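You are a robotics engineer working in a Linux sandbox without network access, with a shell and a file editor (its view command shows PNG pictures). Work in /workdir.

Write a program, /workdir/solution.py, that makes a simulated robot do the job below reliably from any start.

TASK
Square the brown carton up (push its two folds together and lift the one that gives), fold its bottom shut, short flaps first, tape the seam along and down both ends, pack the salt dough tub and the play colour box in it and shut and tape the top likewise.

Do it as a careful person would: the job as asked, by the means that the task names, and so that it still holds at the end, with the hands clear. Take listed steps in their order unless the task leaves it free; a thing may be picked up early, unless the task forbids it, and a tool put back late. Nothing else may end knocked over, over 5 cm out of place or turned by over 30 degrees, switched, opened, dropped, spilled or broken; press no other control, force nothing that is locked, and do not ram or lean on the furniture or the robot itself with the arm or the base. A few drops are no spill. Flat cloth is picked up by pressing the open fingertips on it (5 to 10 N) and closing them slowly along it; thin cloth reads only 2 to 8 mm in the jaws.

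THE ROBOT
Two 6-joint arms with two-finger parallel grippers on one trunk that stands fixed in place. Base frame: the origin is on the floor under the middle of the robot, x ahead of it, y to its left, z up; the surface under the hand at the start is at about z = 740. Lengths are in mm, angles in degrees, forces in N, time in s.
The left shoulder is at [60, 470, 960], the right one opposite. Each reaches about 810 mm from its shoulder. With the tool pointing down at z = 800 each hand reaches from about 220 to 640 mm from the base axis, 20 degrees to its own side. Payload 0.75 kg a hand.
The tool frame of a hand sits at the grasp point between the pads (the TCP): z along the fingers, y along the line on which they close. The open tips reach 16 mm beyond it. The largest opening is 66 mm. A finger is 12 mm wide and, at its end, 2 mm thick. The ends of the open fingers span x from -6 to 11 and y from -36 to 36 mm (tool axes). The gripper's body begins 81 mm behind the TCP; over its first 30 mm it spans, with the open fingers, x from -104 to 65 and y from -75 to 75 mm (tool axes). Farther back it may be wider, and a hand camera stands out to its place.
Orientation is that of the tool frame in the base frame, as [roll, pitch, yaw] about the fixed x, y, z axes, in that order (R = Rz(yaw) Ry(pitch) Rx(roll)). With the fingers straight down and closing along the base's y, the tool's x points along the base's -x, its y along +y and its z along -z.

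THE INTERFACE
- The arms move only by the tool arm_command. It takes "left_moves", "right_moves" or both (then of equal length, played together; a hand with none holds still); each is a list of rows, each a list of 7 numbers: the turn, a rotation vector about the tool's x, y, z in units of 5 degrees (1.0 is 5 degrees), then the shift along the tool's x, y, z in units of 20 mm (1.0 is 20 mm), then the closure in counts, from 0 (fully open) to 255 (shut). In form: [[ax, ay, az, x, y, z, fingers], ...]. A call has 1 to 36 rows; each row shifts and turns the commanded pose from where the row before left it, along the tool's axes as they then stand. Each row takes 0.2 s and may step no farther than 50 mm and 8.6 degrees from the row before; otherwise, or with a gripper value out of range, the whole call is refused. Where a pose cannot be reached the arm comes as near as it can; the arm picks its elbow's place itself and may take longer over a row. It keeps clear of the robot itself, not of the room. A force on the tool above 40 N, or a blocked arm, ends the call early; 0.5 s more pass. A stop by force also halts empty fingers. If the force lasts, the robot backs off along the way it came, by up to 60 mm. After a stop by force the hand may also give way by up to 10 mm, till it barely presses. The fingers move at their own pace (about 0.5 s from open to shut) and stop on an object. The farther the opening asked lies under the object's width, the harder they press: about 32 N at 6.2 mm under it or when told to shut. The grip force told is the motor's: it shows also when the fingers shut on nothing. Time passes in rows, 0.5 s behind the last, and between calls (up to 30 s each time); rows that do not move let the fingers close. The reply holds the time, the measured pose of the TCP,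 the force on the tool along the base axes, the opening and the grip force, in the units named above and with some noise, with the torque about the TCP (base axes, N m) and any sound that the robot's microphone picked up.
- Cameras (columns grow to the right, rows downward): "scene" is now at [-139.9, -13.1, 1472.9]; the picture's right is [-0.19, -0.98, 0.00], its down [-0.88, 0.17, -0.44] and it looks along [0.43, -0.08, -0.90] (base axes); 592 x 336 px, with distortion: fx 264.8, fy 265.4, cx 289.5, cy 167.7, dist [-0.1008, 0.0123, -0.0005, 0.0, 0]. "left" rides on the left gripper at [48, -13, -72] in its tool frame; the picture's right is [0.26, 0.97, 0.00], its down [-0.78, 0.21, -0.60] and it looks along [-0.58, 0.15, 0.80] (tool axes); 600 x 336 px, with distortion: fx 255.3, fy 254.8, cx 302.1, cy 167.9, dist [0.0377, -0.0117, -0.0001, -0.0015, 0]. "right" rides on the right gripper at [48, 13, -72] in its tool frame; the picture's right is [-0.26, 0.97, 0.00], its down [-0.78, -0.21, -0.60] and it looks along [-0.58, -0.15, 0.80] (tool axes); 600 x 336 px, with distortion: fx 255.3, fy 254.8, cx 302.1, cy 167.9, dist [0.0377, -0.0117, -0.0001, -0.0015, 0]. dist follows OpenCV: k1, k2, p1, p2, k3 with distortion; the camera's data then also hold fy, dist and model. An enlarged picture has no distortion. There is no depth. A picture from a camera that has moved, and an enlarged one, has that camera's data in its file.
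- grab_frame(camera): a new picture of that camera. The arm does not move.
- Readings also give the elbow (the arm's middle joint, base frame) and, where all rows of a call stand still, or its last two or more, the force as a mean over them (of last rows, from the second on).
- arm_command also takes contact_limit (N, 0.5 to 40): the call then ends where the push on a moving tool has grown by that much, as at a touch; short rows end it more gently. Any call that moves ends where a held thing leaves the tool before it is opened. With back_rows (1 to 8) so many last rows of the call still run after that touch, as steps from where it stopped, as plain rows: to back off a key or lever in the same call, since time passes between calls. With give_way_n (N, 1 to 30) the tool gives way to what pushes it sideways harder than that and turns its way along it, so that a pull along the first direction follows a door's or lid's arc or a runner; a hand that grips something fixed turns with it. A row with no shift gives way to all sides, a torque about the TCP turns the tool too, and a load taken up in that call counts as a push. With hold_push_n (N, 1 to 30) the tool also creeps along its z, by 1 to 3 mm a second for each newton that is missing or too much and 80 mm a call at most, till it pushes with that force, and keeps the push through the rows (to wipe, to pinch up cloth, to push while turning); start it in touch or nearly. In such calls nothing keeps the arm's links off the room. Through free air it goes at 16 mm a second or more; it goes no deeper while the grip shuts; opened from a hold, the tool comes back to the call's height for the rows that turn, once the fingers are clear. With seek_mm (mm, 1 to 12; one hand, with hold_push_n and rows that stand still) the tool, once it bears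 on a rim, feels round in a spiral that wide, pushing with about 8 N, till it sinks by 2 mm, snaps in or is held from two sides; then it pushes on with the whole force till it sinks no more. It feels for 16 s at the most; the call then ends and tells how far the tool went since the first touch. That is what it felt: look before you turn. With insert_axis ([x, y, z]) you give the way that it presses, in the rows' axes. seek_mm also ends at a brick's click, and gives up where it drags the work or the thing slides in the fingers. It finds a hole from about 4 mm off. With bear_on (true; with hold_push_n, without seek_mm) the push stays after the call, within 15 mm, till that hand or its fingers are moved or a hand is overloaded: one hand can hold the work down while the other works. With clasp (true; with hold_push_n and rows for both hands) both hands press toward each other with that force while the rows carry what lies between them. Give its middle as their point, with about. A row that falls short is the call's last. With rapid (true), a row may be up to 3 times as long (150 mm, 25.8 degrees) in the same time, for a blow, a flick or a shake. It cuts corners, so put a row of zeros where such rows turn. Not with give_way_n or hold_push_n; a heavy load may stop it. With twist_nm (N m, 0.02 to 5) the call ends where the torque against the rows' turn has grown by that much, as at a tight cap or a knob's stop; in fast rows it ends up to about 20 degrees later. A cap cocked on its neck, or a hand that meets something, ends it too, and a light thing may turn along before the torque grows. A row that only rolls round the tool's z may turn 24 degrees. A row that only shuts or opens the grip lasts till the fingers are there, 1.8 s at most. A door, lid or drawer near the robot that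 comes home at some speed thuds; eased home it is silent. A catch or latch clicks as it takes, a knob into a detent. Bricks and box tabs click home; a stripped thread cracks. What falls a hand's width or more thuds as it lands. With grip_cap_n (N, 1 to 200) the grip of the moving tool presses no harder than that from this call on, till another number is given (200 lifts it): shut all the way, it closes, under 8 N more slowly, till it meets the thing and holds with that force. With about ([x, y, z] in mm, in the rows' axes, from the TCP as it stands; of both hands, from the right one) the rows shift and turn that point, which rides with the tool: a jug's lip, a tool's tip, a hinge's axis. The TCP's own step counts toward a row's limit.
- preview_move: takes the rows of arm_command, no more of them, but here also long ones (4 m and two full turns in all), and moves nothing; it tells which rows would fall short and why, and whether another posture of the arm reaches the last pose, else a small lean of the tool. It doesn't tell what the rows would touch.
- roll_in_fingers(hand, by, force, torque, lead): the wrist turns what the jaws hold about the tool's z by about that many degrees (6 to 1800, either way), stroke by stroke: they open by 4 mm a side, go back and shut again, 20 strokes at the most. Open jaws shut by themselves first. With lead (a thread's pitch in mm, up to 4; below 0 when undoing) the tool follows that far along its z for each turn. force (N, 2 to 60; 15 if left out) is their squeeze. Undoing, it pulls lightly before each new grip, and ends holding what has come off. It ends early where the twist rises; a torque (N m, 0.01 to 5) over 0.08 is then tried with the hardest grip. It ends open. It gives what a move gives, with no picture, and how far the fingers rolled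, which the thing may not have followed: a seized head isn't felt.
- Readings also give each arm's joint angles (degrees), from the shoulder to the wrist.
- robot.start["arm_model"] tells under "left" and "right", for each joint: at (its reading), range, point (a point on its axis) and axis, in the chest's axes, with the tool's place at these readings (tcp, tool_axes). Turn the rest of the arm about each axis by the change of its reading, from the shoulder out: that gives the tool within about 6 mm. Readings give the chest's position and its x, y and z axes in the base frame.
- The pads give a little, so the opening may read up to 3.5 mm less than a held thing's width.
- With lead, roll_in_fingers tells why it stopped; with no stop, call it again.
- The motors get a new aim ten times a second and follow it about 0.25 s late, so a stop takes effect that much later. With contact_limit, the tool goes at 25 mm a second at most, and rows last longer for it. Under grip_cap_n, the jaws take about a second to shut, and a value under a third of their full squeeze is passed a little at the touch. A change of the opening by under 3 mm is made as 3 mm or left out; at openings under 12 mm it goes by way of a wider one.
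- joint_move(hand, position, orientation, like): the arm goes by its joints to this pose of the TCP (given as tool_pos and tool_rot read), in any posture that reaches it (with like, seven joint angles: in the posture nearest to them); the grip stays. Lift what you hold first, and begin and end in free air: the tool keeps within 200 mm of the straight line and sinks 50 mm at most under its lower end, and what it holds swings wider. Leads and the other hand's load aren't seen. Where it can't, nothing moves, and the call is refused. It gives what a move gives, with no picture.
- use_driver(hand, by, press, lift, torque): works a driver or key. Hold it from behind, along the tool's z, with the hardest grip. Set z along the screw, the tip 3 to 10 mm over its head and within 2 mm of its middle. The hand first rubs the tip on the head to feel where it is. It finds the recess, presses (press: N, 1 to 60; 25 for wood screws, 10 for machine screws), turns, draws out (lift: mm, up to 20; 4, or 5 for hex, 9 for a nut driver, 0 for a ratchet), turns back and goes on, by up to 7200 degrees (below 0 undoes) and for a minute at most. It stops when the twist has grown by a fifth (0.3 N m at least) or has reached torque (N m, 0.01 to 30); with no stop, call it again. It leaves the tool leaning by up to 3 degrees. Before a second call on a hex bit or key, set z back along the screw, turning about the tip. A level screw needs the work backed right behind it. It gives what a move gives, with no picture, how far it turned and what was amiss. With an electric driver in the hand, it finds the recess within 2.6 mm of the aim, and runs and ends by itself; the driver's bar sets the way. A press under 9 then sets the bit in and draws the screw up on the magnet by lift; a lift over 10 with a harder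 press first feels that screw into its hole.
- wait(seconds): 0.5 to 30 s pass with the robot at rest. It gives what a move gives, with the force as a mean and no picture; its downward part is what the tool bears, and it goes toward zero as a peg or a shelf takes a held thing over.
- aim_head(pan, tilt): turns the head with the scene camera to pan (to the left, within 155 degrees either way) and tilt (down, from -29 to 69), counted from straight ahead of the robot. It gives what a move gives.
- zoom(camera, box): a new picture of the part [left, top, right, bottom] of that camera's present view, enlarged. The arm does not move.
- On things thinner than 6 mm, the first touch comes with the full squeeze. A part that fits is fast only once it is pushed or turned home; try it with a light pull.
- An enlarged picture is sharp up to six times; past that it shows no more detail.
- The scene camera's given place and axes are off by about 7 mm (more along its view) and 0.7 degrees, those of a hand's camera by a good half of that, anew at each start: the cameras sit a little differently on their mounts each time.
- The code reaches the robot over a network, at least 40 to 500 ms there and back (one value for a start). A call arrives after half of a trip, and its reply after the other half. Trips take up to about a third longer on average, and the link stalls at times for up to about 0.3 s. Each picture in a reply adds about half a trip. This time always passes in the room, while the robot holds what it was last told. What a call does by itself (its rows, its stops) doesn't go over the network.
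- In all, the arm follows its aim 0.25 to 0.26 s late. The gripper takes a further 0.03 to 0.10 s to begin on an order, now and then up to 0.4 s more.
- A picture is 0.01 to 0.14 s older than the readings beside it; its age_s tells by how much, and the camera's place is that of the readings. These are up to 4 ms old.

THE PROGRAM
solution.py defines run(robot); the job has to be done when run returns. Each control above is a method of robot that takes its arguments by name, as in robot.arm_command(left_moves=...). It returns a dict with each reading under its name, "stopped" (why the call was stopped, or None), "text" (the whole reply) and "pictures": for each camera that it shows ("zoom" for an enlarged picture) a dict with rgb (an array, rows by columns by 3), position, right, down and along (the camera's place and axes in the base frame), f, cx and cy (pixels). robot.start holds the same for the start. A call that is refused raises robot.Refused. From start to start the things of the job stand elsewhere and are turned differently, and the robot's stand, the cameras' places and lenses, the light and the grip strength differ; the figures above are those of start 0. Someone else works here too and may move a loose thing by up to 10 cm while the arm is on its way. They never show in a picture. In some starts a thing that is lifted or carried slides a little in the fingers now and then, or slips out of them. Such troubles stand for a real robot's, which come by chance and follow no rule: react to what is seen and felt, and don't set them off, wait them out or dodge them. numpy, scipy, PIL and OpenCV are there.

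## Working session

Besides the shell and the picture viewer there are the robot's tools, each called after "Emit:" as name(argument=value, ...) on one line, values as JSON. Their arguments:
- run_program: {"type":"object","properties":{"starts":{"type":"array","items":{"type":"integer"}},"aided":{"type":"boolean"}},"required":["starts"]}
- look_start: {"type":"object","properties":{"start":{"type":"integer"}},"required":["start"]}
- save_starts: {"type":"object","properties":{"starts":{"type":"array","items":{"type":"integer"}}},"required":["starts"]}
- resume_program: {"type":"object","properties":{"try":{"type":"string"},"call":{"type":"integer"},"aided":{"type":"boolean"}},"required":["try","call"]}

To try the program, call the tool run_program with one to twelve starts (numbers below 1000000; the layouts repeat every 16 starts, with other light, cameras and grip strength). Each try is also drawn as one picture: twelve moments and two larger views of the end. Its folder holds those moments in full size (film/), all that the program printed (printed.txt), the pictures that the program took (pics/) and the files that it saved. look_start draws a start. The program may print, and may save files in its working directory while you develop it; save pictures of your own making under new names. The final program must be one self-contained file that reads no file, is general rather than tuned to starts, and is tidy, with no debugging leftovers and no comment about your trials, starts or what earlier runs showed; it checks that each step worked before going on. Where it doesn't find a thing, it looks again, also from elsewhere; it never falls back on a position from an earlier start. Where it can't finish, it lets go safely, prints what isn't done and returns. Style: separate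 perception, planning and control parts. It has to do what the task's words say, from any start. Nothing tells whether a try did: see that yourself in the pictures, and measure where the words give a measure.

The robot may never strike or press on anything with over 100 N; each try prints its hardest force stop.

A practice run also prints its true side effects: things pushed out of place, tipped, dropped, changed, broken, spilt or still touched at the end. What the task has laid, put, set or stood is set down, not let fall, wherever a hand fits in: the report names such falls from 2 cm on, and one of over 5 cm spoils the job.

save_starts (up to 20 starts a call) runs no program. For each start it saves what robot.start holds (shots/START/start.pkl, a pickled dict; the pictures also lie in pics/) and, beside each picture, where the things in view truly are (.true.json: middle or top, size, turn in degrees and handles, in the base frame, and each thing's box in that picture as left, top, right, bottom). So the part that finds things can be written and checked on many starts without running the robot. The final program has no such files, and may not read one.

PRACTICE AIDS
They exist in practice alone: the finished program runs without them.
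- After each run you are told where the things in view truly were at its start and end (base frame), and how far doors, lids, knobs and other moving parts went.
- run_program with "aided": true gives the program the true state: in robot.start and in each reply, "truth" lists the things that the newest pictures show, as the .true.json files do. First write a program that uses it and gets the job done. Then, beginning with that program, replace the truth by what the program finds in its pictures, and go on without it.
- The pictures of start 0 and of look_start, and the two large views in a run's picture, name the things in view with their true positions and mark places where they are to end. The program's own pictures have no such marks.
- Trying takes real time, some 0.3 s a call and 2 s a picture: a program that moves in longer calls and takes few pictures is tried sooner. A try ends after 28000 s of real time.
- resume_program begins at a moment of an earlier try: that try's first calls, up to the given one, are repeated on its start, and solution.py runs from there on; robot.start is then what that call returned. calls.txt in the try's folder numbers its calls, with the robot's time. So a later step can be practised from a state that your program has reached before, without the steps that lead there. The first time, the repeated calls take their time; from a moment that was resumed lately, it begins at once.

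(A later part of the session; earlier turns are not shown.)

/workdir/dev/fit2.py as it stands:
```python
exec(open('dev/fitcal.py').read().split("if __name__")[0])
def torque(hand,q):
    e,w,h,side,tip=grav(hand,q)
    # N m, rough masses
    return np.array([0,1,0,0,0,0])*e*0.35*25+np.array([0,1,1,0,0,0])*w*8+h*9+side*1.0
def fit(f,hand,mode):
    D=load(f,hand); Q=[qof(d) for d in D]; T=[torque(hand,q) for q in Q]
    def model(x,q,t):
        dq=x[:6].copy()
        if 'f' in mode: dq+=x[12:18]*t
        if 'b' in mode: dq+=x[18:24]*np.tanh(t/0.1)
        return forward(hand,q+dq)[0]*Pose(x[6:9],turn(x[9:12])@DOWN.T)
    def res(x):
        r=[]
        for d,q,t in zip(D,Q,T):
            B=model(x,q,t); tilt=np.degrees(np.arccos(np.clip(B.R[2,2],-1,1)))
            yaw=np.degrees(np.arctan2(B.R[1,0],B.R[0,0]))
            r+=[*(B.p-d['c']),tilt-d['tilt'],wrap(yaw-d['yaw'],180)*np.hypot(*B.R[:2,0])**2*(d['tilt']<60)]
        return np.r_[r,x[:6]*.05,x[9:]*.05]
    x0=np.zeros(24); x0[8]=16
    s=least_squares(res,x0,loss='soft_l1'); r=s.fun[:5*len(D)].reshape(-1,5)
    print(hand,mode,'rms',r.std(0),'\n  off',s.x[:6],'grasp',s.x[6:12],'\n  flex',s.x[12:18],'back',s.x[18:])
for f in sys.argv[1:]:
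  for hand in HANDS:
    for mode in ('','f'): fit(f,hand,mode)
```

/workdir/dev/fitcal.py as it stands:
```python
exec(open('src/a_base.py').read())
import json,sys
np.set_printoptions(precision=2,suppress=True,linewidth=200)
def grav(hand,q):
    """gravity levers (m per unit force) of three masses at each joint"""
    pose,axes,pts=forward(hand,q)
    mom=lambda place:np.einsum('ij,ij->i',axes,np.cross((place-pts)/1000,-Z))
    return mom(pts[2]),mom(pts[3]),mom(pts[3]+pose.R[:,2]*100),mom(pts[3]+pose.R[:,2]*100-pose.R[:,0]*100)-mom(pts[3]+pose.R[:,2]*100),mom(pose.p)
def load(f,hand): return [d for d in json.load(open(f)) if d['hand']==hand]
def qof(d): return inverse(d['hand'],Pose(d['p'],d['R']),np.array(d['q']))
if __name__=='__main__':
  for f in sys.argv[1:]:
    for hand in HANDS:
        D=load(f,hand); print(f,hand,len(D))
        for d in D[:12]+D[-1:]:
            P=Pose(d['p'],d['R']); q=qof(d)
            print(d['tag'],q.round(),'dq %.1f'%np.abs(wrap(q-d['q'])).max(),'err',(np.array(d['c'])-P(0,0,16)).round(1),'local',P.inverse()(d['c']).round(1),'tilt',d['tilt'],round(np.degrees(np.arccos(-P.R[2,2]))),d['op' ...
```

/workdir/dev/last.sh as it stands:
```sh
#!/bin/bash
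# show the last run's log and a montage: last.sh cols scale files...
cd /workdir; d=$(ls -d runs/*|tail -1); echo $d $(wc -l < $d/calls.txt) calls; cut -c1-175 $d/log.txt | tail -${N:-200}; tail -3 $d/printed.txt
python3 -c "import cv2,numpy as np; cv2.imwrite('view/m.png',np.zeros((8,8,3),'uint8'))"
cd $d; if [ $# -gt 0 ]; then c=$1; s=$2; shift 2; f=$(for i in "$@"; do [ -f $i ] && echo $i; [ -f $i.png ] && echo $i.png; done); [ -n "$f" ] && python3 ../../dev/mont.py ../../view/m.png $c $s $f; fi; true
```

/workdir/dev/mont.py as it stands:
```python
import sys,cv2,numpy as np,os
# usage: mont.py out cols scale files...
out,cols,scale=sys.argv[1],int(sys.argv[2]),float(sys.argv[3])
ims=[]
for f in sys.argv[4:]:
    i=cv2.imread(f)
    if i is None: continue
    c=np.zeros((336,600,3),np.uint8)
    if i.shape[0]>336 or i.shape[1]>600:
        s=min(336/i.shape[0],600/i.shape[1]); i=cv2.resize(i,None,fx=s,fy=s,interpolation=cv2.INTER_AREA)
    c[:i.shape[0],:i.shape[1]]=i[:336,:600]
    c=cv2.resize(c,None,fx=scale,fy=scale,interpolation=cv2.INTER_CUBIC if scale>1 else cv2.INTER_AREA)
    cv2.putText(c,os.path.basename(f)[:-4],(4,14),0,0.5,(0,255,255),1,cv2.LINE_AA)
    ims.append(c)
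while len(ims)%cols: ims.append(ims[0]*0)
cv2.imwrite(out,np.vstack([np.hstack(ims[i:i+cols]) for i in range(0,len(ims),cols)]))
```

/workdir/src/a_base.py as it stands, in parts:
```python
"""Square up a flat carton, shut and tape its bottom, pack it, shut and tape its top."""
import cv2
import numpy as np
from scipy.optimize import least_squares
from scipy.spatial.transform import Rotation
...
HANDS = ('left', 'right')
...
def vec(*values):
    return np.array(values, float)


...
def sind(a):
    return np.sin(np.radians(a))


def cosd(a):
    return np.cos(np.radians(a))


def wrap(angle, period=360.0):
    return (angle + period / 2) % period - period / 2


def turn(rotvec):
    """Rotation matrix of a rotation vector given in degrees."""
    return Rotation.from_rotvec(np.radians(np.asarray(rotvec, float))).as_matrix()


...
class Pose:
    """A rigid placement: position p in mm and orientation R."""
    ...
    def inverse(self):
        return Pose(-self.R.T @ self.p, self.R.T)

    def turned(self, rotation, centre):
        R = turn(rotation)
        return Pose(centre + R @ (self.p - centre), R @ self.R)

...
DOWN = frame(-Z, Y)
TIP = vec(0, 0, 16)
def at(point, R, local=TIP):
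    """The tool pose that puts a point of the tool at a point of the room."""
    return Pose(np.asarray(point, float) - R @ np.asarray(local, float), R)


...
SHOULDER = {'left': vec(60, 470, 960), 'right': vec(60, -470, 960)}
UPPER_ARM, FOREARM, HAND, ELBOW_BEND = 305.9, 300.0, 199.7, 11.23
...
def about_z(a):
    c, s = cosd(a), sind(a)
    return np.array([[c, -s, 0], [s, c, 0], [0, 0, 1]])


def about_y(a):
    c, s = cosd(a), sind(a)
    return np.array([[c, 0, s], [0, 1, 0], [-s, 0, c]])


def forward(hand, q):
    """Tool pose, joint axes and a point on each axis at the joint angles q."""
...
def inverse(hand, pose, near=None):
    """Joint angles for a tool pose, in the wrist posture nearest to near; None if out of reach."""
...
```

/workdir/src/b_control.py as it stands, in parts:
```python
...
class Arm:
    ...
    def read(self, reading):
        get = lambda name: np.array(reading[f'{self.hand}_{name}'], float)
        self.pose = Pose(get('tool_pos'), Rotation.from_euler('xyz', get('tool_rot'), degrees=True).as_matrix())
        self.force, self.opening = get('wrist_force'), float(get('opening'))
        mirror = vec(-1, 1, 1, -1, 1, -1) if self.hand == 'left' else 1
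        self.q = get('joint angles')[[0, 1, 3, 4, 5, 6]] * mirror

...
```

Emit:
run_program(starts=[9,12], aided=true)

```text
start 9: the program ran to its end; ended at 52 s after 42 calls; force stops 0; side effects: none; picture: runs/043_start9/film.png
truly, at the start (base frame, mm): salt dough tub middle [347.0, 111.0, 771.0], turned 157.0 degrees; brown carton inside top [241.0, -89.0, 813.0], turned -88.0 degrees; play colour box middle [456.0, 36.0, 765.0], turned -143.0 degrees; brown carton back top flap middle [372.0, -224.0, 751.0], turned to 0.0 degrees (shut 90.0, open 0.0); brown carton back wall middle [289.0, -227.0, 751.0], turned to 178.0 degrees (shut 90.0, open 0.0); carton leaflet middle [645.0, -233.0, 873.0], turned -90.0 degrees; brown carton back bottom flap middle [205.0, -230.0, 751.0], turned to 0.0 degrees (shut 90.0, open 0.0); brown carton left top flap middle [362.0, -54.0, 748.0], turned to 0.0 degrees (shut 90.0, open 0.0); brown carton front top flap middle [367.0, -84.0, 742.0], turned to 0.0 degrees (shut 90.0, open 0.0); pin cap middle [373.0, 250.0, 749.0], turned 90.0 degrees; brown carton left wall middle [282.0, -57.0, 748.0], turned to 2.0 degrees (shut 90.0, open 0.0); noodle die middle [278.0, 250.0, 747.0], turned 90.0 degrees; press piston middle [478.0, 245.0, 777.0], turned 90.0 degrees; brown carton left bottom flap middle [202.0, -60.0, 748.0], turned to 0.0 degrees (shut 90.0, open 0.0); lever knob middle [383.0, 340.0, 757.0], turned 90.0 degrees; star die middle [288.0, 340.0, 747.0], turned 90.0 degrees
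truly, at the end (base frame, mm): salt dough tub middle [347.0, 111.0, 771.0], turned 157.0 degrees; brown carton inside top [241.0, -89.0, 813.0], turned -88.0 degrees; play colour box middle [456.0, 36.0, 765.0], turned -143.0 degrees; star die middle [288.0, 340.0, 747.0], turned 90.0 degrees; lever knob middle [383.0, 340.0, 757.0], turned 90.0 degrees; press stand middle [436.0, 465.0, 837.0], turned -90.0 degrees; brown carton right wall middle [290.0, -257.0, 744.0], turned to 2.0 degrees (shut 90.0, open 0.0); noodle die middle [278.0, 250.0, 747.0], turned 90.0 degrees; pivot pin middle [393.0, 595.0, 780.0], turned 90.0 degrees; press barrel middle [488.0, 335.0, 775.0], turned 90.0 degrees; brown carton right top flap middle [370.0, -254.0, 744.0], turned to -0.0 degrees (shut 90.0, open 0.0); brown carton back wall middle [289.0, -227.0, 751.0], turned to 178.0 degrees (shut 90.0, open 0.0); pin cap middle [373.0, 250.0, 749.0], turned 90.0 degrees; brown carton back top flap middle [372.0, -224.0, 751.0], turned to 0.0 degrees (shut 90.0, open 0.0); brown carton back bottom flap middle [205.0, -230.0, 751.0], turned to 0.0 degrees (shut 90.0, open 0.0); catch dish middle [278.0, 590.0, 751.0], turned 90.0 degrees
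truly, parts that move: brown carton back top flap turns from 90 (shut) to 0 (open) degrees: 0 at the start, 0 to 0 on the way, 0 at the end; brown carton back wall turns from 90 (shut) to 0 (open) degrees: 178 at the start, 178 to 178 on the way, 178 at the end; brown carton back bottom flap turns from 90 (shut) to 0 (open) degrees: 0 at the start, 0 to 0 on the way, 0 at the end; brown carton left top flap turns from 90 (shut) to 0 (open) degrees: 0 at the start, 0 to 0 on the way, 0 at the end; brown carton front top flap turns from 90 (shut) to 0 (open) degrees: 0 at the start, 0 to 0 on the way, 0 at the end; brown carton left wall turns from 90 (shut) to 0 (open) degrees: 2 at the start, 2 to 2 on the way, 2 at the end; brown carton left bottom flap turns from 90 (shut) to 0 (open) degrees: 0 at the start, 0 to 0 on the way, 0 at the end; brown carton front bottom flap turns from 90 (shut) to 0 (open) degrees: 0 at the start, 0 to 0 on the way, 0 at the end

start 12: the program ran to its end; ended at 46 s after 42 calls; force stops 0; side effects: none; picture: runs/043_start12/film.png
truly, at the start (base frame, mm): brown carton middle [403.0, 5.0, 742.0], turned -90.0 degrees; salt dough tub middle [442.0, 196.0, 771.0], turned 13.0 degrees; brown carton inside top [361.0, 5.0, 813.0], turned -90.0 degrees; play colour box middle [466.0, 296.0, 765.0], turned -91.0 degrees; brown carton back bottom flap middle [319.0, -135.0, 751.0], turned to 0.0 degrees (shut 90.0, open 0.0); brown carton back wall middle [403.0, -135.0, 751.0], turned to 178.0 degrees (shut 90.0, open 0.0); brown carton front bottom flap middle [319.0, 5.0, 742.0], turned to 0.0 degrees (shut 90.0, open 0.0); brown carton left bottom flap middle [323.0, 35.0, 748.0], turned to 0.0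 degrees (shut 90.0, open 0.0); brown carton back top flap middle [487.0, -135.0, 751.0], turned to 0.0 degrees (shut 90.0, open 0.0); brown carton left wall middle [403.0, 35.0, 748.0], turned to 2.0 degrees (shut 90.0, open 0.0); brown carton front top flap middle [487.0, 5.0, 742.0], turned to 0.0 degrees (shut 90.0, open 0.0); brown carton left top flap middle [483.0, 35.0, 748.0], turned to 0.0 degrees (shut 90.0, open 0.0); pin cap middle [423.0, 450.0, 749.0], turned 90.0 degrees; press piston middle [528.0, 445.0, 777.0], turned 90.0 degrees; noodle die middle [328.0, 450.0, 747.0], turned 90.0 degrees; red tape gun middle [442.0, -371.0, 769.0], turned 10.0 degrees
truly, at the end (base frame, mm): brown carton middle [403.0, 5.0, 742.0], turned -90.0 degrees; salt dough tub middle [442.0, 196.0, 771.0], turned 13.0 degrees; brown carton inside top [361.0, 5.0, 813.0], turned -90.0 degrees; play colour box middle [466.0, 296.0, 765.0], turned -91.0 degrees; noodle die middle [328.0, 450.0, 747.0], turned 90.0 degrees; pin cap middle [423.0, 450.0, 749.0], turned 90.0 degrees; red tape gun middle [442.0, -371.0, 769.0], turned 10.0 degrees; star die middle [338.0, 540.0, 747.0], turned 90.0 degrees; lever knob middle [433.0, 540.0, 757.0], turned 90.0 degrees; press piston middle [528.0, 445.0, 777.0], turned 90.0 degrees; brown carton right bottom flap middle [323.0, -165.0, 744.0], turned to -0.0 degrees (shut 90.0, open 0.0); press barrel middle [538.0, 535.0, 775.0], turned 90.0 degrees; brown carton right wall middle [403.0, -165.0, 744.0], turned to 2.0 degrees (shut 90.0, open 0.0); brown carton back bottom flap middle [319.0, -135.0, 751.0], turned to 0.0 degrees (shut 90.0, open 0.0); brown carton back wall middle [403.0, -135.0, 751.0], turned to 178.0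 degrees (shut 90.0, open 0.0); press stand middle [486.0, 665.0, 837.0], turned -90.0 degrees
truly, parts that move: brown carton back bottom flap turns from 90 (shut) to 0 (open) degrees: 0 at the start, 0 to 0 on the way, 0 at the end; brown carton back wall turns from 90 (shut) to 0 (open) degrees: 178 at the start, 178 to 178 on the way, 178 at the end; brown carton front bottom flap turns from 90 (shut) to 0 (open) degrees: 0 at the start, 0 to 0 on the way, 0 at the end; brown carton left bottom flap turns from 90 (shut) to 0 (open) degrees: 0 at the start, 0 to 0 on the way, 0 at the end; brown carton back top flap turns from 90 (shut) to 0 (open) degrees: 0 at the start, 0 to 0 on the way, 0 at the end; brown carton left wall turns from 90 (shut) to 0 (open) degrees: 2 at the start, 2 to 2 on the way, 2 at the end; brown carton front top flap turns from 90 (shut) to 0 (open) degrees: 0 at the start, 0 to 0 on the way, 0 at the end; brown carton left top flap turns from 90 (shut) to 0 (open) degrees: 0 at the start, 0 to 0 on the way, 0 at the end
```

```bash
cd /workdir; dev/last.sh 4 0.7 v01 v02 v03 v04 v05 v06 v07 v08 v09 v10 v11 v12 v13 v14 v15 v16 v17 v18 v19 v20
```

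```text
runs/043_start9 42 calls
{'position': array([ 327.4, -191. ,  966.9]), 'right': array([-0. ,  0.6,  0.8]), 'down': array([ 0.5, -0.7,  0.5]), 'along': array([ 0.9,  0.4, -0.3]), 'f': 255.3, 'cx': 302.
```

View /workdir/view/m.png

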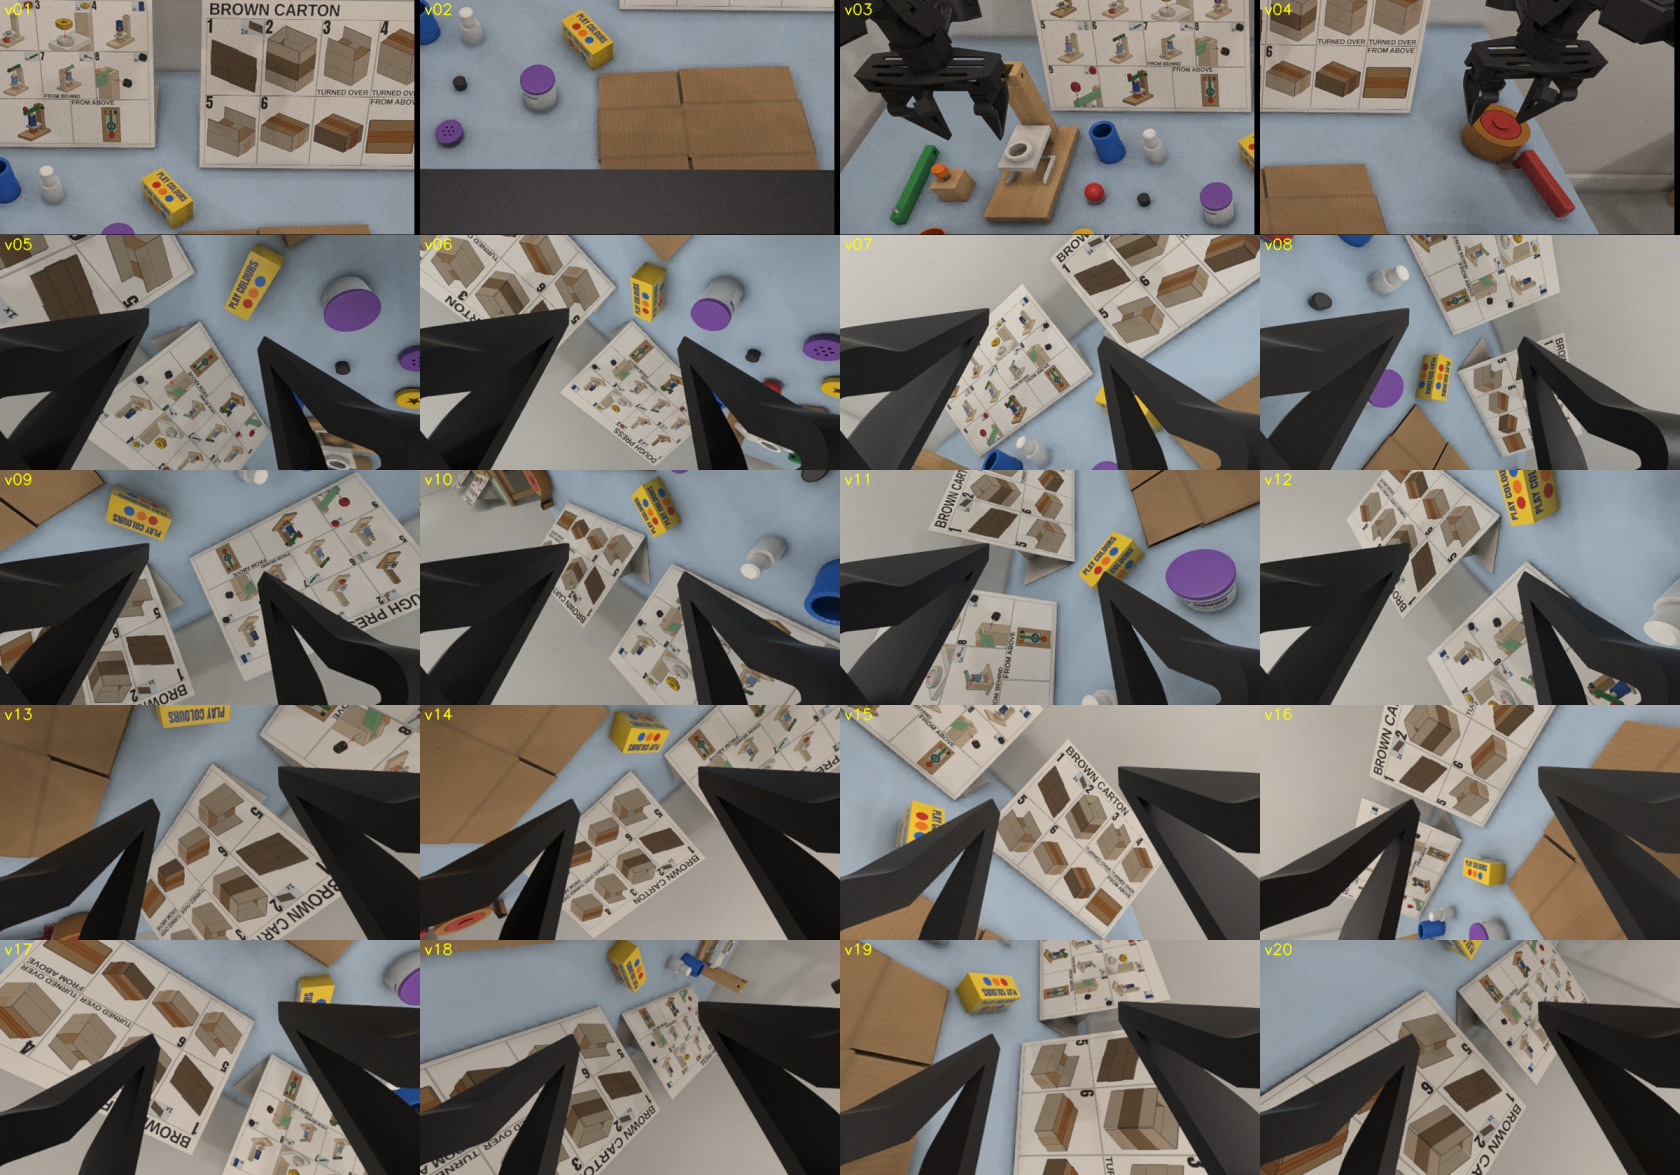

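```bash
cd /workdir; cat > src/c_calibration.py <<'EOF'


# ======================================================================== perception: cameras

class View:
    """A picture and the camera that took it."""

    def __init__(self, picture):
        self.rgb = np.ascontiguousarray(picture['rgb'])
        self.pose = Pose(picture['position'], np.column_stack([picture[k] for k in ('right', 'down', 'along')]))
        self.focal = vec(picture['f'], picture.get('fy') or picture['f'])
        self.centre = vec(picture['cx'], picture['cy'])
        self.distortion = np.array(picture.get('dist') or np.zeros(5), float)
        self.size = vec(*self.rgb.shape[1::-1])

    def matrix(self):
        return np.array([[self.focal[0], 0, self.centre[0]], [0, self.focal[1], self.centre[1]], [0, 0, 1]])

    def rays(self, pixels):
        """Unit rays through pixels, in the camera's axes."""
        flat = cv2.undistortPointsIter(np.reshape(pixels, (-1, 1, 2)).astype(float), self.matrix(), self.distortion,
                                       None, None, (cv2.TERM_CRITERIA_COUNT, 20, 0)).reshape(-1, 2)
        rays = np.column_stack([flat, np.ones(len(flat))])
        return rays / np.linalg.norm(rays, axis=1, keepdims=True)

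    def project(self, points):
        local = (np.asarray(points, float) - self.pose.p) @ self.pose.R
        flat = local[..., :2] / np.maximum(local[..., 2:], 1e-6)
        r2 = np.minimum((flat ** 2).sum(-1, keepdims=True), 3.0)
        k1, k2, p1, p2 = self.distortion[:4]
        bent = flat * (1 + k1 * r2 + k2 * r2 ** 2 + 2 * (flat @ vec(p2, p1))[..., None]) + r2 * vec(p2, p1)
        return bent * self.focal + self.centre

    def at_height(self, pixels, z):
        """The points at height z that show at these pixels."""
        rays = self.rays(pixels) @ self.pose.R.T
        return self.pose.p + rays * ((z - self.pose.p[2]) / rays[:, 2:])


class Calibration:
    """Zero errors of the arms' joints and of the cameras' mounts, from pictures of the same things."""

    SPREAD = np.r_[np.tile([1.5, 0.5, 0.5, 3, 2, 3, 2.5, 2.5, 2.5, 0.3, 0.3, 0.3], 2), 4, 4, 7, 0.5, 0.5, 0.5]

    def __init__(self):
        self.values = np.zeros(len(self.SPREAD))

    def joints(self, hand, values=None):
        start = 12 * HANDS.index(hand)
        return (self.values if values is None else values)[start:start + 6]

    def camera(self, name, told, q, values=None):
        """The true pose of a camera from its told pose and the told joint angles of its arm."""
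        values = self.values if values is None else values
        if name == 'scene':
            return told * Pose(values[24:27], turn(values[27:30]))
        mount = values[12 * HANDS.index(name) + 6:][:6]
        return (forward(name, q + self.joints(name, values))[0] * forward(name, q)[0].inverse()
                * told * Pose(mount[:3], turn(mount[3:])))

    def fit(self, shots):
        """Fit to shots of (camera, view, joint angles). Gives how many good sightings each shot has."""
        owner, rays, pixel, pairs = self.matches(shots)

        def lines(values, chosen):
            poses = [self.camera(name, view.pose, q, values) for name, view, q in shots]
            origins, turns = np.array([p.p for p in poses]), np.array([p.R for p in poses])
            return origins[owner[chosen]], np.einsum('nij,nj->ni', turns[owner[chosen]], rays[chosen])

        def misses(values, chosen, track):
            return triangulate(*lines(values, chosen), track, pixel[chosen])

        def adjust(chosen, track, scale):
            for _ in range(4):
                miss = misses(self.values, chosen, track)[1]
                size = np.sqrt(np.bincount(track, (miss ** 2).sum(1)) / np.bincount(track))[track]
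                weight = np.repeat(1 / (scale * (1 + (size / scale) ** 2)), 3)
                steps = np.eye(len(self.values)) * self.SPREAD * 1e-3
                slope = np.column_stack([(misses(self.values + s, chosen, track)[1] - miss).ravel() * 1e3 for s in steps])
                A, b = slope * weight[:, None], miss.ravel() * weight
                self.values = self.values - self.SPREAD * np.linalg.solve(
                    A.T @ A + np.eye(len(self.values)), A.T @ b + self.values / self.SPREAD)

        for scale in (16, 8, 4, 2, 1, 0.6):
            points, miss = misses(self.values, pairs.ravel(), np.repeat(np.arange(len(pairs)), 2))
            good = ((np.linalg.norm(miss, axis=1).reshape(-1, 2).max(1) < 2.5 * scale)
                    & (points > (150, -900, 650)).all(1) & (points < (1100, 900, 1150)).all(1))
            if good.sum() < 20:
                return np.zeros(len(shots), int)
            adjust(pairs[good].ravel(), np.repeat(np.arange(good.sum()), 2), scale)
        links = coo_matrix((np.ones(good.sum()), pairs[good].T), shape=(len(owner),) * 2)
        chosen = np.unique(pairs[good])
        group = connected_components(links, directed=False)[1]
        for limit in (6, 3, 1.5):
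            track = np.unique(group[chosen], return_inverse=True)[1]
            chosen = chosen[np.linalg.norm(misses(self.values, chosen, track)[1], axis=1) < limit]
            chosen = chosen[np.bincount(group[chosen])[group[chosen]] > 1]
            adjust(chosen, np.unique(group[chosen], return_inverse=True)[1], limit / 2.5)
        return np.bincount(owner[chosen], minlength=len(shots))

    @staticmethod
    def matches(shots):
        """Features of all shots: whose they are, their rays, a pixel's angle, and the pairs that look alike."""
        sift = cv2.SIFT_create(900, contrastThreshold=0.02)
        greys = [cv2.cvtColor(view.rgb, cv2.COLOR_RGB2GRAY) for _, view, _ in shots]
        owner, rays, pixel, marks = [], [], [], []
        for i, (name, view, _) in enumerate(shots):
            mask = None
            if name != 'scene':
                lightest = np.max([g for g, shot in zip(greys, shots) if shot[0] == name], axis=0)
                fingers = lightest < 0.55 * np.percentile(lightest, 80)
                mask = 1 - cv2.dilate(fingers.astype(np.uint8), np.ones((13, 13), np.uint8))
            keys, looks = sift.detectAndCompute(greys[i], mask)
            if len(keys) > 1:
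                marks.append((len(owner), name, np.sqrt(looks / looks.sum(1, keepdims=True))))
                owner += [i] * len(keys)
                rays += list(view.rays([key.pt for key in keys]))
                pixel += [max(1, key.size / 6) / view.focal[0] for key in keys]
        pairs = [np.zeros((0, 2), int)]
        for (first, one, a), (second, other, b) in combinations(marks, 2):
            if not one == other == 'scene':
                distance = np.sqrt(np.maximum(2 - 2 * a @ b.T, 0))
                rows, best, nearest = np.arange(len(a)), distance.argmin(1), np.partition(distance, 1, axis=1)
                sure = (nearest[:, 0] < 0.8 * nearest[:, 1]) & (distance.argmin(0)[best] == rows)
                pairs.append(np.column_stack([first + rows[sure], second + best[sure]]))
        return np.array(owner), np.array(rays), np.array(pixel), np.vstack(pairs)


def triangulate(origins, directions, track, pixel):
    """The point nearest to the lines of each track, and by how many pixels each line misses it."""
    across = np.eye(3) - directions[:, :, None] * directions[:, None, :]
    distance = np.full(len(track), 500.0)
    for _ in range(2):
        weighted = across / ((distance * pixel) ** 2)[:, None, None]
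        A, b = np.zeros((track.max() + 1, 3, 3)), np.zeros((track.max() + 1, 3))
        np.add.at(A, track, weighted)
        np.add.at(b, track, np.einsum('nij,nj->ni', weighted, origins))
        points = np.linalg.solve(A + 1e-9 * np.eye(3), b[..., None])[..., 0]
        distance = np.maximum(np.einsum('ni,ni->n', points[track] - origins, directions), 100)
    return points, np.einsum('nij,nj->ni', across, points[track] - origins) / (distance * pixel)[:, None]
EOF
sed -i 's/^import cv2$/from itertools import combinations\n\nimport cv2/; s/^from scipy.optimize import least_squares$/from scipy.optimize import least_squares\nfrom scipy.sparse import coo_matrix\nfrom scipy.sparse.csgraph import connected_components/' src/a_base.py
cat > dev/test_cal.py <<'EOF'
exec(open('src/a_base.py').read()); exec(open('src/c_calibration.py').read())
import pickle,sys,time
np.set_printoptions(precision=2,suppress=True,linewidth=200)
TRUE={'12':dict(left=vec(.27,-.25,.12,-1.42,-.12,-.17),right=vec(-1.76,-.44,.63,4.53,.36,-1.1)),'9':dict(left=vec(.93,.27,-.5,-1,1.6,.8),right=vec(-1.1,.1,-.2,1.4,1.45,-4.7))}
work=[vec(80,31,112,-110,56,61),vec(39,25,76,21,63,-58),vec(50,45,70,0,65,0),vec(26,28,107,78,63,80),vec(20,36,93,56,76,53)]
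for d in sys.argv[1:]:
    out=pickle.load(open(d+'/views.pkl','rb')); shots=[]
    for name,rd,pic,truth in out[1:]:
        shots.append((name,View(pic),None if rd is None else inverse(name,Pose(rd[0],rd[1]),rd[2])))
    t=time.time(); c=Calibration(); n=c.fit(shots); print(d,n,'%.1fs'%(time.time()-t))
    T=TRUE.get(str(int(d.split('start')[1].strip('/'))%16))
    for i,h in enumerate(HANDS):
        print(h,c.values[12*i:12*i+6],c.values[12*i+6:12*i+12])
        if T:
            m=vec(-1,1,1,-1,1,-1) if h=='left' else 1
            print('   err',c.joints(h)-T[h],*[(forward(h,q*m+c.joints(h))[0](TIP)-forward(h,q*m+T[h])[0](TIP)).round(1) for q in work])
    print('scene',c.values[24:])
EOF
python3 dev/test_cal.py runs/043_start12 runs/043_start9
```

```text
Traceback (most recent call last):
  File "/workdir/dev/test_cal.py", line 9, in <module>
    shots.append((name,View(pic),None if rd is None else inverse(name,Pose(rd[0],rd[1]),rd[2])))
                       ~~~~^^^^^
  File "<string>", line 13, in __init__
ValueError: The truth value of an array with more than one element is ambiguous. Use a.any() or a.all()
```

```bash
cd /workdir; sed -i "s/np.array(picture.get('dist') or np.zeros(5), float)/np.array(picture.get('dist', np.zeros(5)), float)/; s/picture.get('fy') or picture\['f'\]/picture.get('fy', picture['f'])/" src/c_calibration.py; python3 dev/test_cal.py runs/043_start12 runs/043_start9; python3 -c "
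import pickle
o=pickle.load(open('runs/043_start9/views.pkl','rb'))
for i in (0,1,5): print({k:v for k,v in o[i][2].items() if k!='rgb'})"
```

```text
runs/043_start12 [177  31 143  25 201 350 422 296 408 302 175 264 123 182 248 240 208 263 182 321] 11.6s
left [ 0.23 -0.27 -0.08 -1.47 -0.19 -1.71] [-0.05  1.28  5.38  0.24 -0.3  -0.23]
   err [-0.04 -0.02 -0.2  -0.05 -0.07 -1.54] [-0.3 -1.3  0.9] [ 0.5 -1.1  1.6] [ 0.5 -1.5  1.1] [ 1.  -0.8  1. ] [ 1.1 -0.8  0.9]
right [-1.63 -0.36  0.27  4.4   0.24  2.44] [-5.91 -2.54 -2.39  0.09  0.33  0.29]
   err [ 0.13  0.08 -0.36 -0.13 -0.12  3.54] [-0.9  2.9  1. ] [1.  1.6 1.4] [1.  2.2 0.9] [1.  1.2 0.5] [1.2 1.1 0.2]
scene [-5.29 -0.84  8.55 -0.12  0.12  0.51]
runs/043_start9 [530  57 251 120 336 355 417 309 377 313 338 312 334 405 460 302 429 363 336 346] 15.2s
left [ 0.42  0.24  0.1  -1.1   1.78  0.56] [ 3.24 -2.66 -3.71 -0.05  0.01 -0.06]
   err [-0.51 -0.03  0.6  -0.1   0.18 -0.24] [-4.3  1.2 -2.5] [-6.3 -1.6 -3.4] [-6.5 -0.1 -2.4] [-6.4 -1.7 -1.7] [-6.2 -2.2 -1.2]
right [-0.47  0.19  0.39  1.48  1.41 -4.36] [-3.44  0.49  4.45 -0.09  0.32 -0.04]
   err [ 0.63  0.09  0.59  0.08 -0.04  0.34] [-5.7 -0.4 -4.1] [-6.3  2.7 -4.3] [-6.9  1.1 -3.5] [-6.6  2.2 -3.2] [-6.3  2.8 -2.6]
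scene [ 3.42  3.91  3.84 -1.09  0.67 -0.32]
{'position': array([-1.2680e+02, -1.0000e-01,  1.4931e+03]), 'right': array([-7.e-04, -1.e+00,  0.e+00]), 'down': array([-7.875e-01,  5.000e-04, -6.163e-01]), 'along': array([ 6.163e-01, -4.000e-04, -7.875e-01]), 'f': 271.6, 'cx': 289.5, 'cy': 167.7, 'fy': 272.3, 'dist': array([-0.1008,  0.0123, -0.0005,  0.    ,  0.    ]), 'model': 'radial', 'age_s': 0.025}
{'position': array([-1.2680e+02, -1.0000e-01,  1.4931e+03]), 'right': array([-7.e-04, -1.e+00,  0.e+00]), 'down': array([-7.875e-01,  5.000e-04, -6.163e-01]), 'along': array([ 6.163e-01, -4.000e-04, -7.875e-01]), 'f': 741.4, 'cx': 279.9, 'cy': 303.0, 'age_s': 0.052}
{'position': array([ 359.2,  -33.2, 1057.6]), 'right': array([-0.7695,  0.4956, -0.4028]), 'down': array([0.1832, 0.7755, 0.6042]), 'along': array([ 0.6118,  0.3912, -0.6875]), 'f': 255.3, 'cx': 302.1, 'cy': 167.9, 'fy': 254.8, 'dist': array([ 0.0377, -0.0117, -0.0001, -0.0015,  0.    ]), 'model': 'radial', 'age_s': 0.043}
```

```bash
cd /workdir; cat > dev/test_cal2.py <<'EOF'
exec(open('src/a_base.py').read())
src=open('src/c_calibration.py').read().replace("        return np.bincount(owner[chosen], minlength=len(shots))","        self.dbg=(owner,rays,pixel,chosen,np.unique(group[chosen], return_inverse=True)[1]); return np.bincount(owner[chosen], minlength=len(shots))")
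exec(src)
import pickle,sys,time,os
np.set_printoptions(precision=2,suppress=True,linewidth=200)
exec(open('dev/test_cal.py').read().split('\n')[3])
for d in sys.argv[1:]:
    out=pickle.load(open(d+'/views.pkl','rb')); shots=[]
    for name,rd,pic,truth in out[1:]:
        shots.append((name,View(pic),None if rd is None else inverse(name,Pose(rd[0],rd[1]),rd[2])))
    c=Calibration(); n=c.fit(shots); owner,rays,pixel,chosen,track=c.dbg
    T=TRUE.get(str(int(d.split('start')[1].strip('/'))%16))
    for mode in ('','f','fk','r','fr','a'):
        def res(x):
            v=x[:30]; P=[]
            for i,(name,view,q) in enumerate(shots):
                w=v.copy()
                if name!='scene':
                    o=12*HANDS.index(name)
                    if 'r' in mode: w[o+5]+=x[36+i]
                    if 'a' in mode: w[o+3:o+6]+=x[56+3*i:59+3*i]
                P.append(c.camera(name,view.pose,q,w))
            cam=np.array([('left','right','scene').index(s[0]) for s in shots])[owner[chosen]]
            r=rays[chosen].copy(); flat=r[:,:2]/r[:,2:]
            if 'f' in mode: flat=flat*(1+x[30:33][cam]/100)[:,None]
            if 'k' in mode: flat=flat*(1+x[33:36][cam]/100*(flat**2).sum(1))[:,None]
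            r=np.column_stack([flat,np.ones(len(flat))]); r/=np.linalg.norm(r,axis=1,keepdims=True)
            O=np.array([p.p for p in P])[owner[chosen]]; R=np.array([p.R for p in P])[owner[chosen]]
            return np.r_[triangulate(O,np.einsum('nij,nj->ni',R,r),track,pixel[chosen])[1].ravel()/.4,v/c.SPREAD,x[30:]/2]
        N=56+60 if 'a' in mode else 56 if 'r' in mode else 36
        s=least_squares(res,np.r_[c.values,np.zeros(N-30)],loss='soft_l1',max_nfev=8)
        print(mode,'cost %.0f'%s.cost,'rms %.3f'%(s.fun[:3*len(chosen)].std()*.4*1.5**.5),'L',s.x[:6]-T['left'],'R',s.x[12:18]-T['right'],'f,k',s.x[30:36])
        if 'r' in mode: print('   ',s.x[40:56])
        if 'a' in mode: print(s.x[68:].reshape(-1,3).T)
EOF
python3 dev/test_cal2.py runs/043_start12 & python3 dev/test_cal2.py runs/043_start9 > /tmp/o9; wait; cat /tmp/o9
```

```text
 cost 3211 rms 0.397 L [-0.03  0.01 -0.22 -0.06 -0.06 -1.6 ] R [ 0.14  0.05 -0.33 -0.13 -0.14  4.  ] f,k [0. 0. 0. 0. 0. 0.]
f cost 3124 rms 0.391 L [-0.04  0.16 -0.33 -0.06 -0.01 -1.73] R [ 0.18  0.06 -0.32 -0.12 -0.15  4.  ] f,k [-1.16  0.04 -2.93  0.    0.    0.  ]
fk cost 3104 rms 0.389 L [-0.04  0.16 -0.34 -0.06 -0.01 -1.73] R [ 0.18  0.06 -0.32 -0.12 -0.15  4.03] f,k [-1.44 -0.09 -3.97 -0.6  -0.16 -1.93]
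r cost 2416 rms 0.338 L [ 0.05 -0.24 -0.15 -0.01 -0.   -1.39] R [ 0.16  0.12 -0.68 -0.27 -0.    3.56] f,k [-0.  0. -0. -0.  0. -0.]
    [-0.11 -0.03 -0.12 -0.06 -0.18 -0.09  0.19 -0.18  0.18  0.22 -0.45 -0.17 -0.22  0.1   0.54  0.66]
fr cost 2382 rms 0.335 L [ 0.04 -0.16 -0.21 -0.01  0.03 -1.43] R [ 0.19  0.13 -0.68 -0.27 -0.    3.58] f,k [-0.74 -0.41 -2.89 -0.    0.   -0.  ]
    [-0.11 -0.04 -0.12 -0.11 -0.17 -0.08  0.21 -0.18  0.15  0.21 -0.41 -0.13 -0.24  0.11  0.51  0.66]
a cost 1934 rms 0.303 L [ 0.02 -0.33 -0.13  0.02 -0.   -1.39] R [ 0.13 -0.35 -0.06 -0.27 -0.07  3.22] f,k [-0. -0.  0. -0.  0. -0.]
[[-0.02  0.09  0.01  0.04 -0.05 -0.16 -0.21 -0.29 -0.01 -0.03 -0.24 -0.14  0.06  0.51  0.42  0.52]
 [-0.08 -0.17  0.05 -0.11 -0.14  0.06  0.03  0.25 -0.17 -0.2   0.29  0.18 -0.   -0.06  0.06  0.2 ]
 [-0.08 -0.17 -0.25 -0.06 -0.13  0.05  0.14 -0.15  0.32  0.31  0.02  0.05  0.07 -0.13 -0.11  0.24]]
 cost 3033 rms 0.310 L [-0.52 -0.02  0.58 -0.1   0.19 -0.21] R [ 0.63  0.07  0.6   0.09 -0.04 11.74] f,k [0. 0. 0. 0. 0. 0.]
f cost 3016 rms 0.309 L [-0.52  0.01  0.55 -0.09  0.2  -0.19] R [ 0.63  0.07  0.61  0.09 -0.05 10.75] f,k [-0.37  0.22  0.04  0.    0.    0.  ]
fk cost 3016 rms 0.309 L [-0.51  0.01  0.55 -0.09  0.2  -0.19] R [ 0.63  0.07  0.61  0.09 -0.05 10.65] f,k [-0.34  0.24 -0.04  0.06  0.01 -0.15]
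r cost 2899 rms 0.306 L [-0.5  -0.04  0.62 -0.09  0.16 -0.21] R [ 0.63  0.13  0.56  0.06 -0.05  1.25] f,k [ 0.  0. -0.  0.  0. -0.]
    [ 0.11  0.01 -0.08 -0.01  0.04  0.03  0.16  0.01 -0.17 -0.1  -0.17 -0.09 -0.18 -0.16 -0.18  0.05]
fr cost 2888 rms 0.305 L [-0.5  -0.01  0.59 -0.09  0.18 -0.2 ] R [ 0.63  0.13  0.56  0.07 -0.05  1.08] f,k [-0.38  0.11 -0.05  0.    0.    0.  ]
    [ 0.1   0.01 -0.07 -0.01  0.04  0.04  0.15  0.01 -0.19 -0.1  -0.16 -0.09 -0.19 -0.15 -0.19  0.05]
a cost 2746 rms 0.299 L [-0.49 -0.22  0.75 -0.1  -0.   -0.26] R [ 0.7  -0.12  0.74  0.   -0.29  0.19] f,k [ 0. -0.  0. -0. -0.  0.]
[[ 0.01  0.15  0.03  0.04 -0.07 -0.23 -0.13 -0.28 -0.25 -0.19  0.28 -0.07 -0.11  0.24  0.22  0.47]
 [ 0.09  0.1   0.24  0.05  0.09  0.17  0.25  0.29  0.43  0.53  0.25  0.05  0.01 -0.17 -0.06 -0.01]
 [ 0.03 -0.11 -0.15 -0.1   0.01  0.18  0.16  0.23 -0.02  0.02 -0.21 -0.05 -0.07 -0.2  -0.28 -0.28]]
```

```bash
cd /workdir; cat > dev/fit3.py <<'EOF'
exec(open('dev/fit2.py').read().split("def fit")[0])
def fk2(hand,q,g):
    # g: upper, fore, hand length changes, elbow bend
    waist = about_z(q[0]); upper = waist @ about_y(q[1]); fore = upper @ about_y(q[2]); rolled = fore @ about_z(q[3]); pitched = rolled @ about_y(q[4]); tool = pitched @ about_z(q[5])
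    elbow = SHOULDER[hand] + upper @ vec(sind(ELBOW_BEND), 0, cosd(ELBOW_BEND)) * (UPPER_ARM+g[0])
    wrist = elbow + fore[:, 2] * (FOREARM+g[1])
    return Pose(wrist+tool[:,2]*HAND,tool)
def fit(fs,hand,mode):
    D=[dict(d,run=k) for k,f in enumerate(fs) for d in load(f,hand)]; Q=[qof(d) for d in D]; T=[torque(hand,q) for q in Q]
    def model(x,q,t,d):
        dq=x[:6].copy()
        if 'f' in mode: dq+=x[12:18]*t
        if 'b' in mode: dq+=x[18:24]*np.tanh(t/0.1)
        if 'p' in mode: dq+=x[18:24]*np.array(d['play'])
        if 's' in mode: dq+=x[18:24]*q/100
        if 'e' in mode: dq+=x[18:24]*sind(q)+x[12:18]*cosd(q)
        g=x[34+6*d['run']:][:6]
        P=fk2(hand,q+dq,x[24:26]*('l' in mode))*Pose(g[:3],turn(g[3:])@DOWN.T)
        if 'm' in mode: P=P.turned([x[29],x[30],0],SHOULDER[hand])+x[26:29]
        return P
    def res(x):
        r=[]
        for d,q,t in zip(D,Q,T):
            B=model(x,q,t,d); tilt=np.degrees(np.arccos(np.clip(B.R[2,2],-1,1)))
            yaw=np.degrees(np.arctan2(B.R[1,0],B.R[0,0]))
            r+=[*(B.p-d['c']),tilt-d['tilt'],wrap(yaw-d['yaw'],180)*np.hypot(*B.R[:2,0])**2*(d['tilt']<60)]
        return np.r_[r,x*.02]
    x0=np.zeros(34+6*len(fs)); x0[36::6]=16
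    s=least_squares(res,x0,loss='soft_l1',max_nfev=8); r=s.fun[:5*len(D)].reshape(-1,5)
    print(hand,mode,'rms',r.std(0),'off',s.x[:6],*[f'{k}{v}' for k,v in (('f',s.x[12:18]),('b',s.x[18:24]),('l',s.x[24:26]),('m',s.x[26:31])) if np.abs(v).max()>.005])
for mode in ('','m','l','p','s','e','mlf'): fit(sys.argv[2:],sys.argv[1],mode)
EOF
python3 dev/fit3.py left runs/040_start9/calib.json > /tmp/o1 & python3 dev/fit3.py right runs/040_start9/calib.json; wait; cat /tmp/o1;  python3 dev/fit3.py right runs/042_start12/calib.json
```

```text
right  rms [1.13 1.11 0.86 0.53 0.37] off [-1.08  0.25 -0.31  1.33  1.53 -2.07]
right m rms [1.03 0.87 0.85 0.54 0.39] off [-0.99  0.3  -0.13  1.38  1.43 -1.97] m[ 0.93 -0.16  0.1  -0.1  -0.34]
right l rms [1.14 1.1  0.85 0.52 0.37] off [-1.08  0.24 -0.29  1.33  1.54 -2.06] l[0.12 0.09]
right p rms [1.16 1.04 0.79 0.53 0.38] off [-1.08  0.27 -0.32  1.34  1.53 -2.04] b[-0.05  0.03  0.07  0.1   0.01 -0.1 ]
right s rms [1.17 1.06 0.83 0.52 0.35] off [-0.83  0.26 -0.17  1.33  1.14 -2.1 ] b[-0.49 -0.13  0.01  0.48  0.28 -0.12]
right e rms [1.19 1.1  0.93 0.8  1.08] off [-0.61  0.14 -0.01  1.12  0.64 -0.95] f[-0.06  0.08  0.07  0.26  0.37  0.  ] b[-0.58 -0.1  -0.06  0.42  0.5  -0.09]
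right mlf rms [1.22 1.3  1.03 0.94 1.2 ] off [-0.97 -0.02 -0.14  1.09  0.87 -0.69] f[ 0.    0.02  0.08 -0.41 -0.2   0.  ] l[ 0.01 -0.02] m[ 0.34 -0.1   0.06  0.02 -0.22]
left  rms [1.32 1.21 1.12 0.63 0.47] off [ 0.98  0.25 -0.45 -1.05  1.55  0.41]
left m rms [1.16 0.9  0.93 0.57 0.45] off [ 0.61  0.73  0.08 -1.11  1.62  0.19] m[ 4.62  0.03  0.6  -0.4  -0.61]
left l rms [1.35 1.13 1.01 0.58 0.47] off [ 1.    0.09 -0.08 -1.11  1.73  0.34] l[1.77 1.66]
left p rms [1.23 1.19 1.12 0.63 0.44] off [ 0.97  0.28 -0.48 -1.04  1.55  0.36] b[ 0.    0.02  0.06  0.19 -0.1  -0.09]
left s rms [1.37 1.04 1.01 0.61 0.39] off [ 0.79  0.52 -0.64 -1.04  1.77  0.39] b[-0.41 -0.4   0.1   0.35 -0.26  0.32]
left e rms [1.25 1.06 1.01 0.62 0.41] off [ 1.02  0.03 -0.62 -0.85  0.59  0.44] f[-0.1   0.46 -0.12 -0.32  0.75 -0.08] b[-0.09  0.04  0.03  0.36  0.94  0.31]
left mlf rms [1.82 1.78 1.45 0.61 0.46] off [ 0.92  0.47 -0.52 -0.96  1.78  0.31] f[ 0.   -0.02  0.02 -0.19 -0.08  0.  ] l[-0.05  0.23] m[ 0.65 -0.32  0.01  0.12 -0.05]
right  rms [1.15 0.72 0.82 0.67 0.6 ] off [-1.76 -0.44  0.63  4.52  0.36 -0.5 ]
right m rms [0.72 0.82 0.83 0.7  0.59] off [-1.42 -0.08  0.26  4.32  0.39 -0.33] m[ 0.73 -4.16  0.16  0.2  -0.05]
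right l rms [1.1  0.74 0.78 0.68 0.6 ] off [-1.75 -0.34  0.45  4.48  0.16 -0.41] l[-0.64 -1.65]
right p rms [1.11 0.71 0.76 0.77 0.55] off [-1.77 -0.36  0.58  4.53  0.42 -0.55] b[0.04 0.09 0.05 0.13 0.11 0.33]
right s rms [1.22 0.96 0.96 1.53 0.67] off [-1.56 -0.35  0.51  4.41  0.14 -0.31] b[-0.29  0.16  0.05  0.2   0.2  -0.19]
right e rms [1.23 0.66 0.7  0.75 0.5 ] off [-1.35 -0.25  0.4   4.43  0.17 -0.54] f[-0.49 -0.32  0.08  0.26  0.1  -0.2 ] b[-0.22  0.07  0.37  0.05  0.15 -0.46]
right mlf rms [1.37 1.16 1.19 1.93 0.88] off [-1.68 -0.28  0.36  4.3   0.07 -0.1 ] f[-0.    0.02  0.04 -0.   -0.38  0.01] l[-0.11 -0.15] m[ 0.08 -0.35  0.04  0.16 -0.16]
```

```bash
cd /workdir; cat > dev/test_cal3.py <<'EOF'
exec(open('src/a_base.py').read()); exec(open('src/c_calibration.py').read())
import pickle,sys,itertools
np.set_printoptions(precision=1,suppress=True,linewidth=200)
for d in sys.argv[1:]:
    out=pickle.load(open(d+'/views.pkl','rb')); shots=[]
    for name,rd,pic,truth in out[1:]:
        shots.append((name,View(pic),None if rd is None else inverse(name,Pose(rd[0],rd[1]),rd[2])))
    c=Calibration(); n=c.fit(shots)
    for (name,v,q),o in zip(shots,out[1:]):
        told=v.pose
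        for t in o[3] or []:
            if t['name']=='play colour box' and 'box' in t:
                B=Pose(t['centre'],about_z(t['yaw'])); pts=np.array([B(np.array(s)*t['size']/2) for s in itertools.product((1,-1),repeat=3)])
                e=[]
                for P in (told,c.camera(name,told,q)):
                    v.pose=P; u=v.project(pts); e.append((np.r_[u.min(0),u.max(0)]-t['box'])*np.linalg.norm(B.p-P.p)/v.focal[0])
                print(name,t['box'],*e)
EOF
python3 dev/test_cal3.py runs/043_start12 > /tmp/o1 & python3 dev/test_cal3.py runs/043_start9; wait; cat /tmp/o1
```

```text
(no output)
```

```bash
cd /workdir; python3 -c "
import pickle
o=pickle.load(open('runs/043_start9/views.pkl','rb'))
for i in (0,2,5): print([t for t in o[i][3] if 'colour' in t['name']])"; ls runs/043_start9/pics | head -8;  cat shots/9/pics/000_left.true.json | head -c 600
```

```text
[{'name': 'play colour box', 'centre': [456.0, 36.0, 765.0], 'size': [95.0, 45.0, 50.0], 'yaw': -143.0, 'tilt': 0, 'foot_top_z': [740.0, 790.0]}]
[{'name': 'play colour box', 'centre': [456.0, 36.0, 765.0], 'size': [95.0, 45.0, 50.0], 'yaw': -143.0, 'tilt': 0, 'foot_top_z': [740.0, 790.0]}]
[{'name': 'play colour box', 'centre': [456.0, 36.0, 765.0], 'size': [95.0, 45.0, 50.0], 'yaw': -143.0, 'tilt': 0, 'foot_top_z': [740.0, 790.0]}]
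000_left.json
000_left.png
000_right.json
000_right.png
000_scene.json
000_scene.png
004_scene.json
004_scene.png
{"time_s": 0.0, "things": [{"name": "salt dough tub", "centre": [347.0, 111.0, 771.0], "size": [56.0, 56.0, 63.0], "yaw": 157.0, "tilt": 0, "foot_top_z": [740.0, 803.0], "box": [280, 25, 331, 83]}, {"name": "brown carton inside", "top": [241.0, -89.0, 813.0], "size": [188.0, 128.0], "yaw": -88.0}, {"name": "play colour box", "centre": [456.0, 36.0, 765.0], "size": [95.0, 45.0, 50.0], "yaw": -143.0, "tilt": 0, "foot_top_z": [740.0, 790.0], "box": [193, 76, 264, 160]}, {"name": "brown carton back top flap", "centre": [372.0, -224.0, 751.0], "handles": [[400.0, -223.0, 751.0]], "moves": "turns", 
```

```bash
cd /workdir; cat > dev/test_cal3.py <<'EOF'
exec(open('src/a_base.py').read()); exec(open('src/c_calibration.py').read())
import pickle,sys,itertools
np.set_printoptions(precision=1,suppress=True,linewidth=200)
d=sys.argv[1]
out=pickle.load(open(d+'/views.pkl','rb')); shots=[]
for name,rd,pic,truth in out[1:]:
    shots.append((name,View(pic),None if rd is None else inverse(name,Pose(rd[0],rd[1]),rd[2])))
c=Calibration(); n=c.fit(shots)
T={t['name']:t for o in out for t in o[3] or []}
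# rectify the tub's lid and the carton from several cameras
rows=[]
for key,z,w in (('salt dough tub',803,45),('play colour box',790,65)):
  ims=[]
  for (name,v,q) in shots:
    v0=v.pose; v.pose=c.camera(name,v.pose,q); t=T[key]
    g=np.linspace(w,-w,160); P=np.stack(np.broadcast_arrays(t['centre'][0]+g[:,None],t['centre'][1]+g[None,:],z*1.),-1)
    u=v.project(P).astype(np.float32); v.pose=v0
    if (u[80,80]<20).any() or (u[80,80]>v.size-20).any(): continue
    im=cv2.remap(v.rgb[:,:,::-1],u[...,0],u[...,1],cv2.INTER_CUBIC); s=159/(2*w)
    if 'tub' in key: cv2.circle(im,(int(79.5*16),int(79.5*16)),int(28*s*16),(0,255,0),1,cv2.LINE_AA,4)
    else:
        pts=np.array([about_z(t['yaw'])[:2,:2]@vec(a*47.5,b*22.5) for a,b in((1,1),(1,-1),(-1,-1),(-1,1))])
        cv2.polylines(im,[np.int32((79.5-pts[:,::-1]*s)*16)],True,(0,255,0),1,cv2.LINE_AA,4)
    cv2.putText(im,name,(2,12),0,.45,(0,0,255)); ims.append(im)
  ims=(ims[:2]+ims[2:][::max(1,(len(ims)-2)//7)]+[np.zeros_like(ims[0])]*10)[:10]; rows.append(np.hstack(ims))
cv2.imwrite(sys.argv[2],np.vstack(rows))
EOF
python3 dev/test_cal3.py runs/043_start12 /tmp/a.png & python3 dev/test_cal3.py runs/043_start9 /tmp/b.png; wait; python3 dev/mont.py view/m.png 1 1 /tmp/a.png /tmp/b.png
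```

```text
(no output)
```

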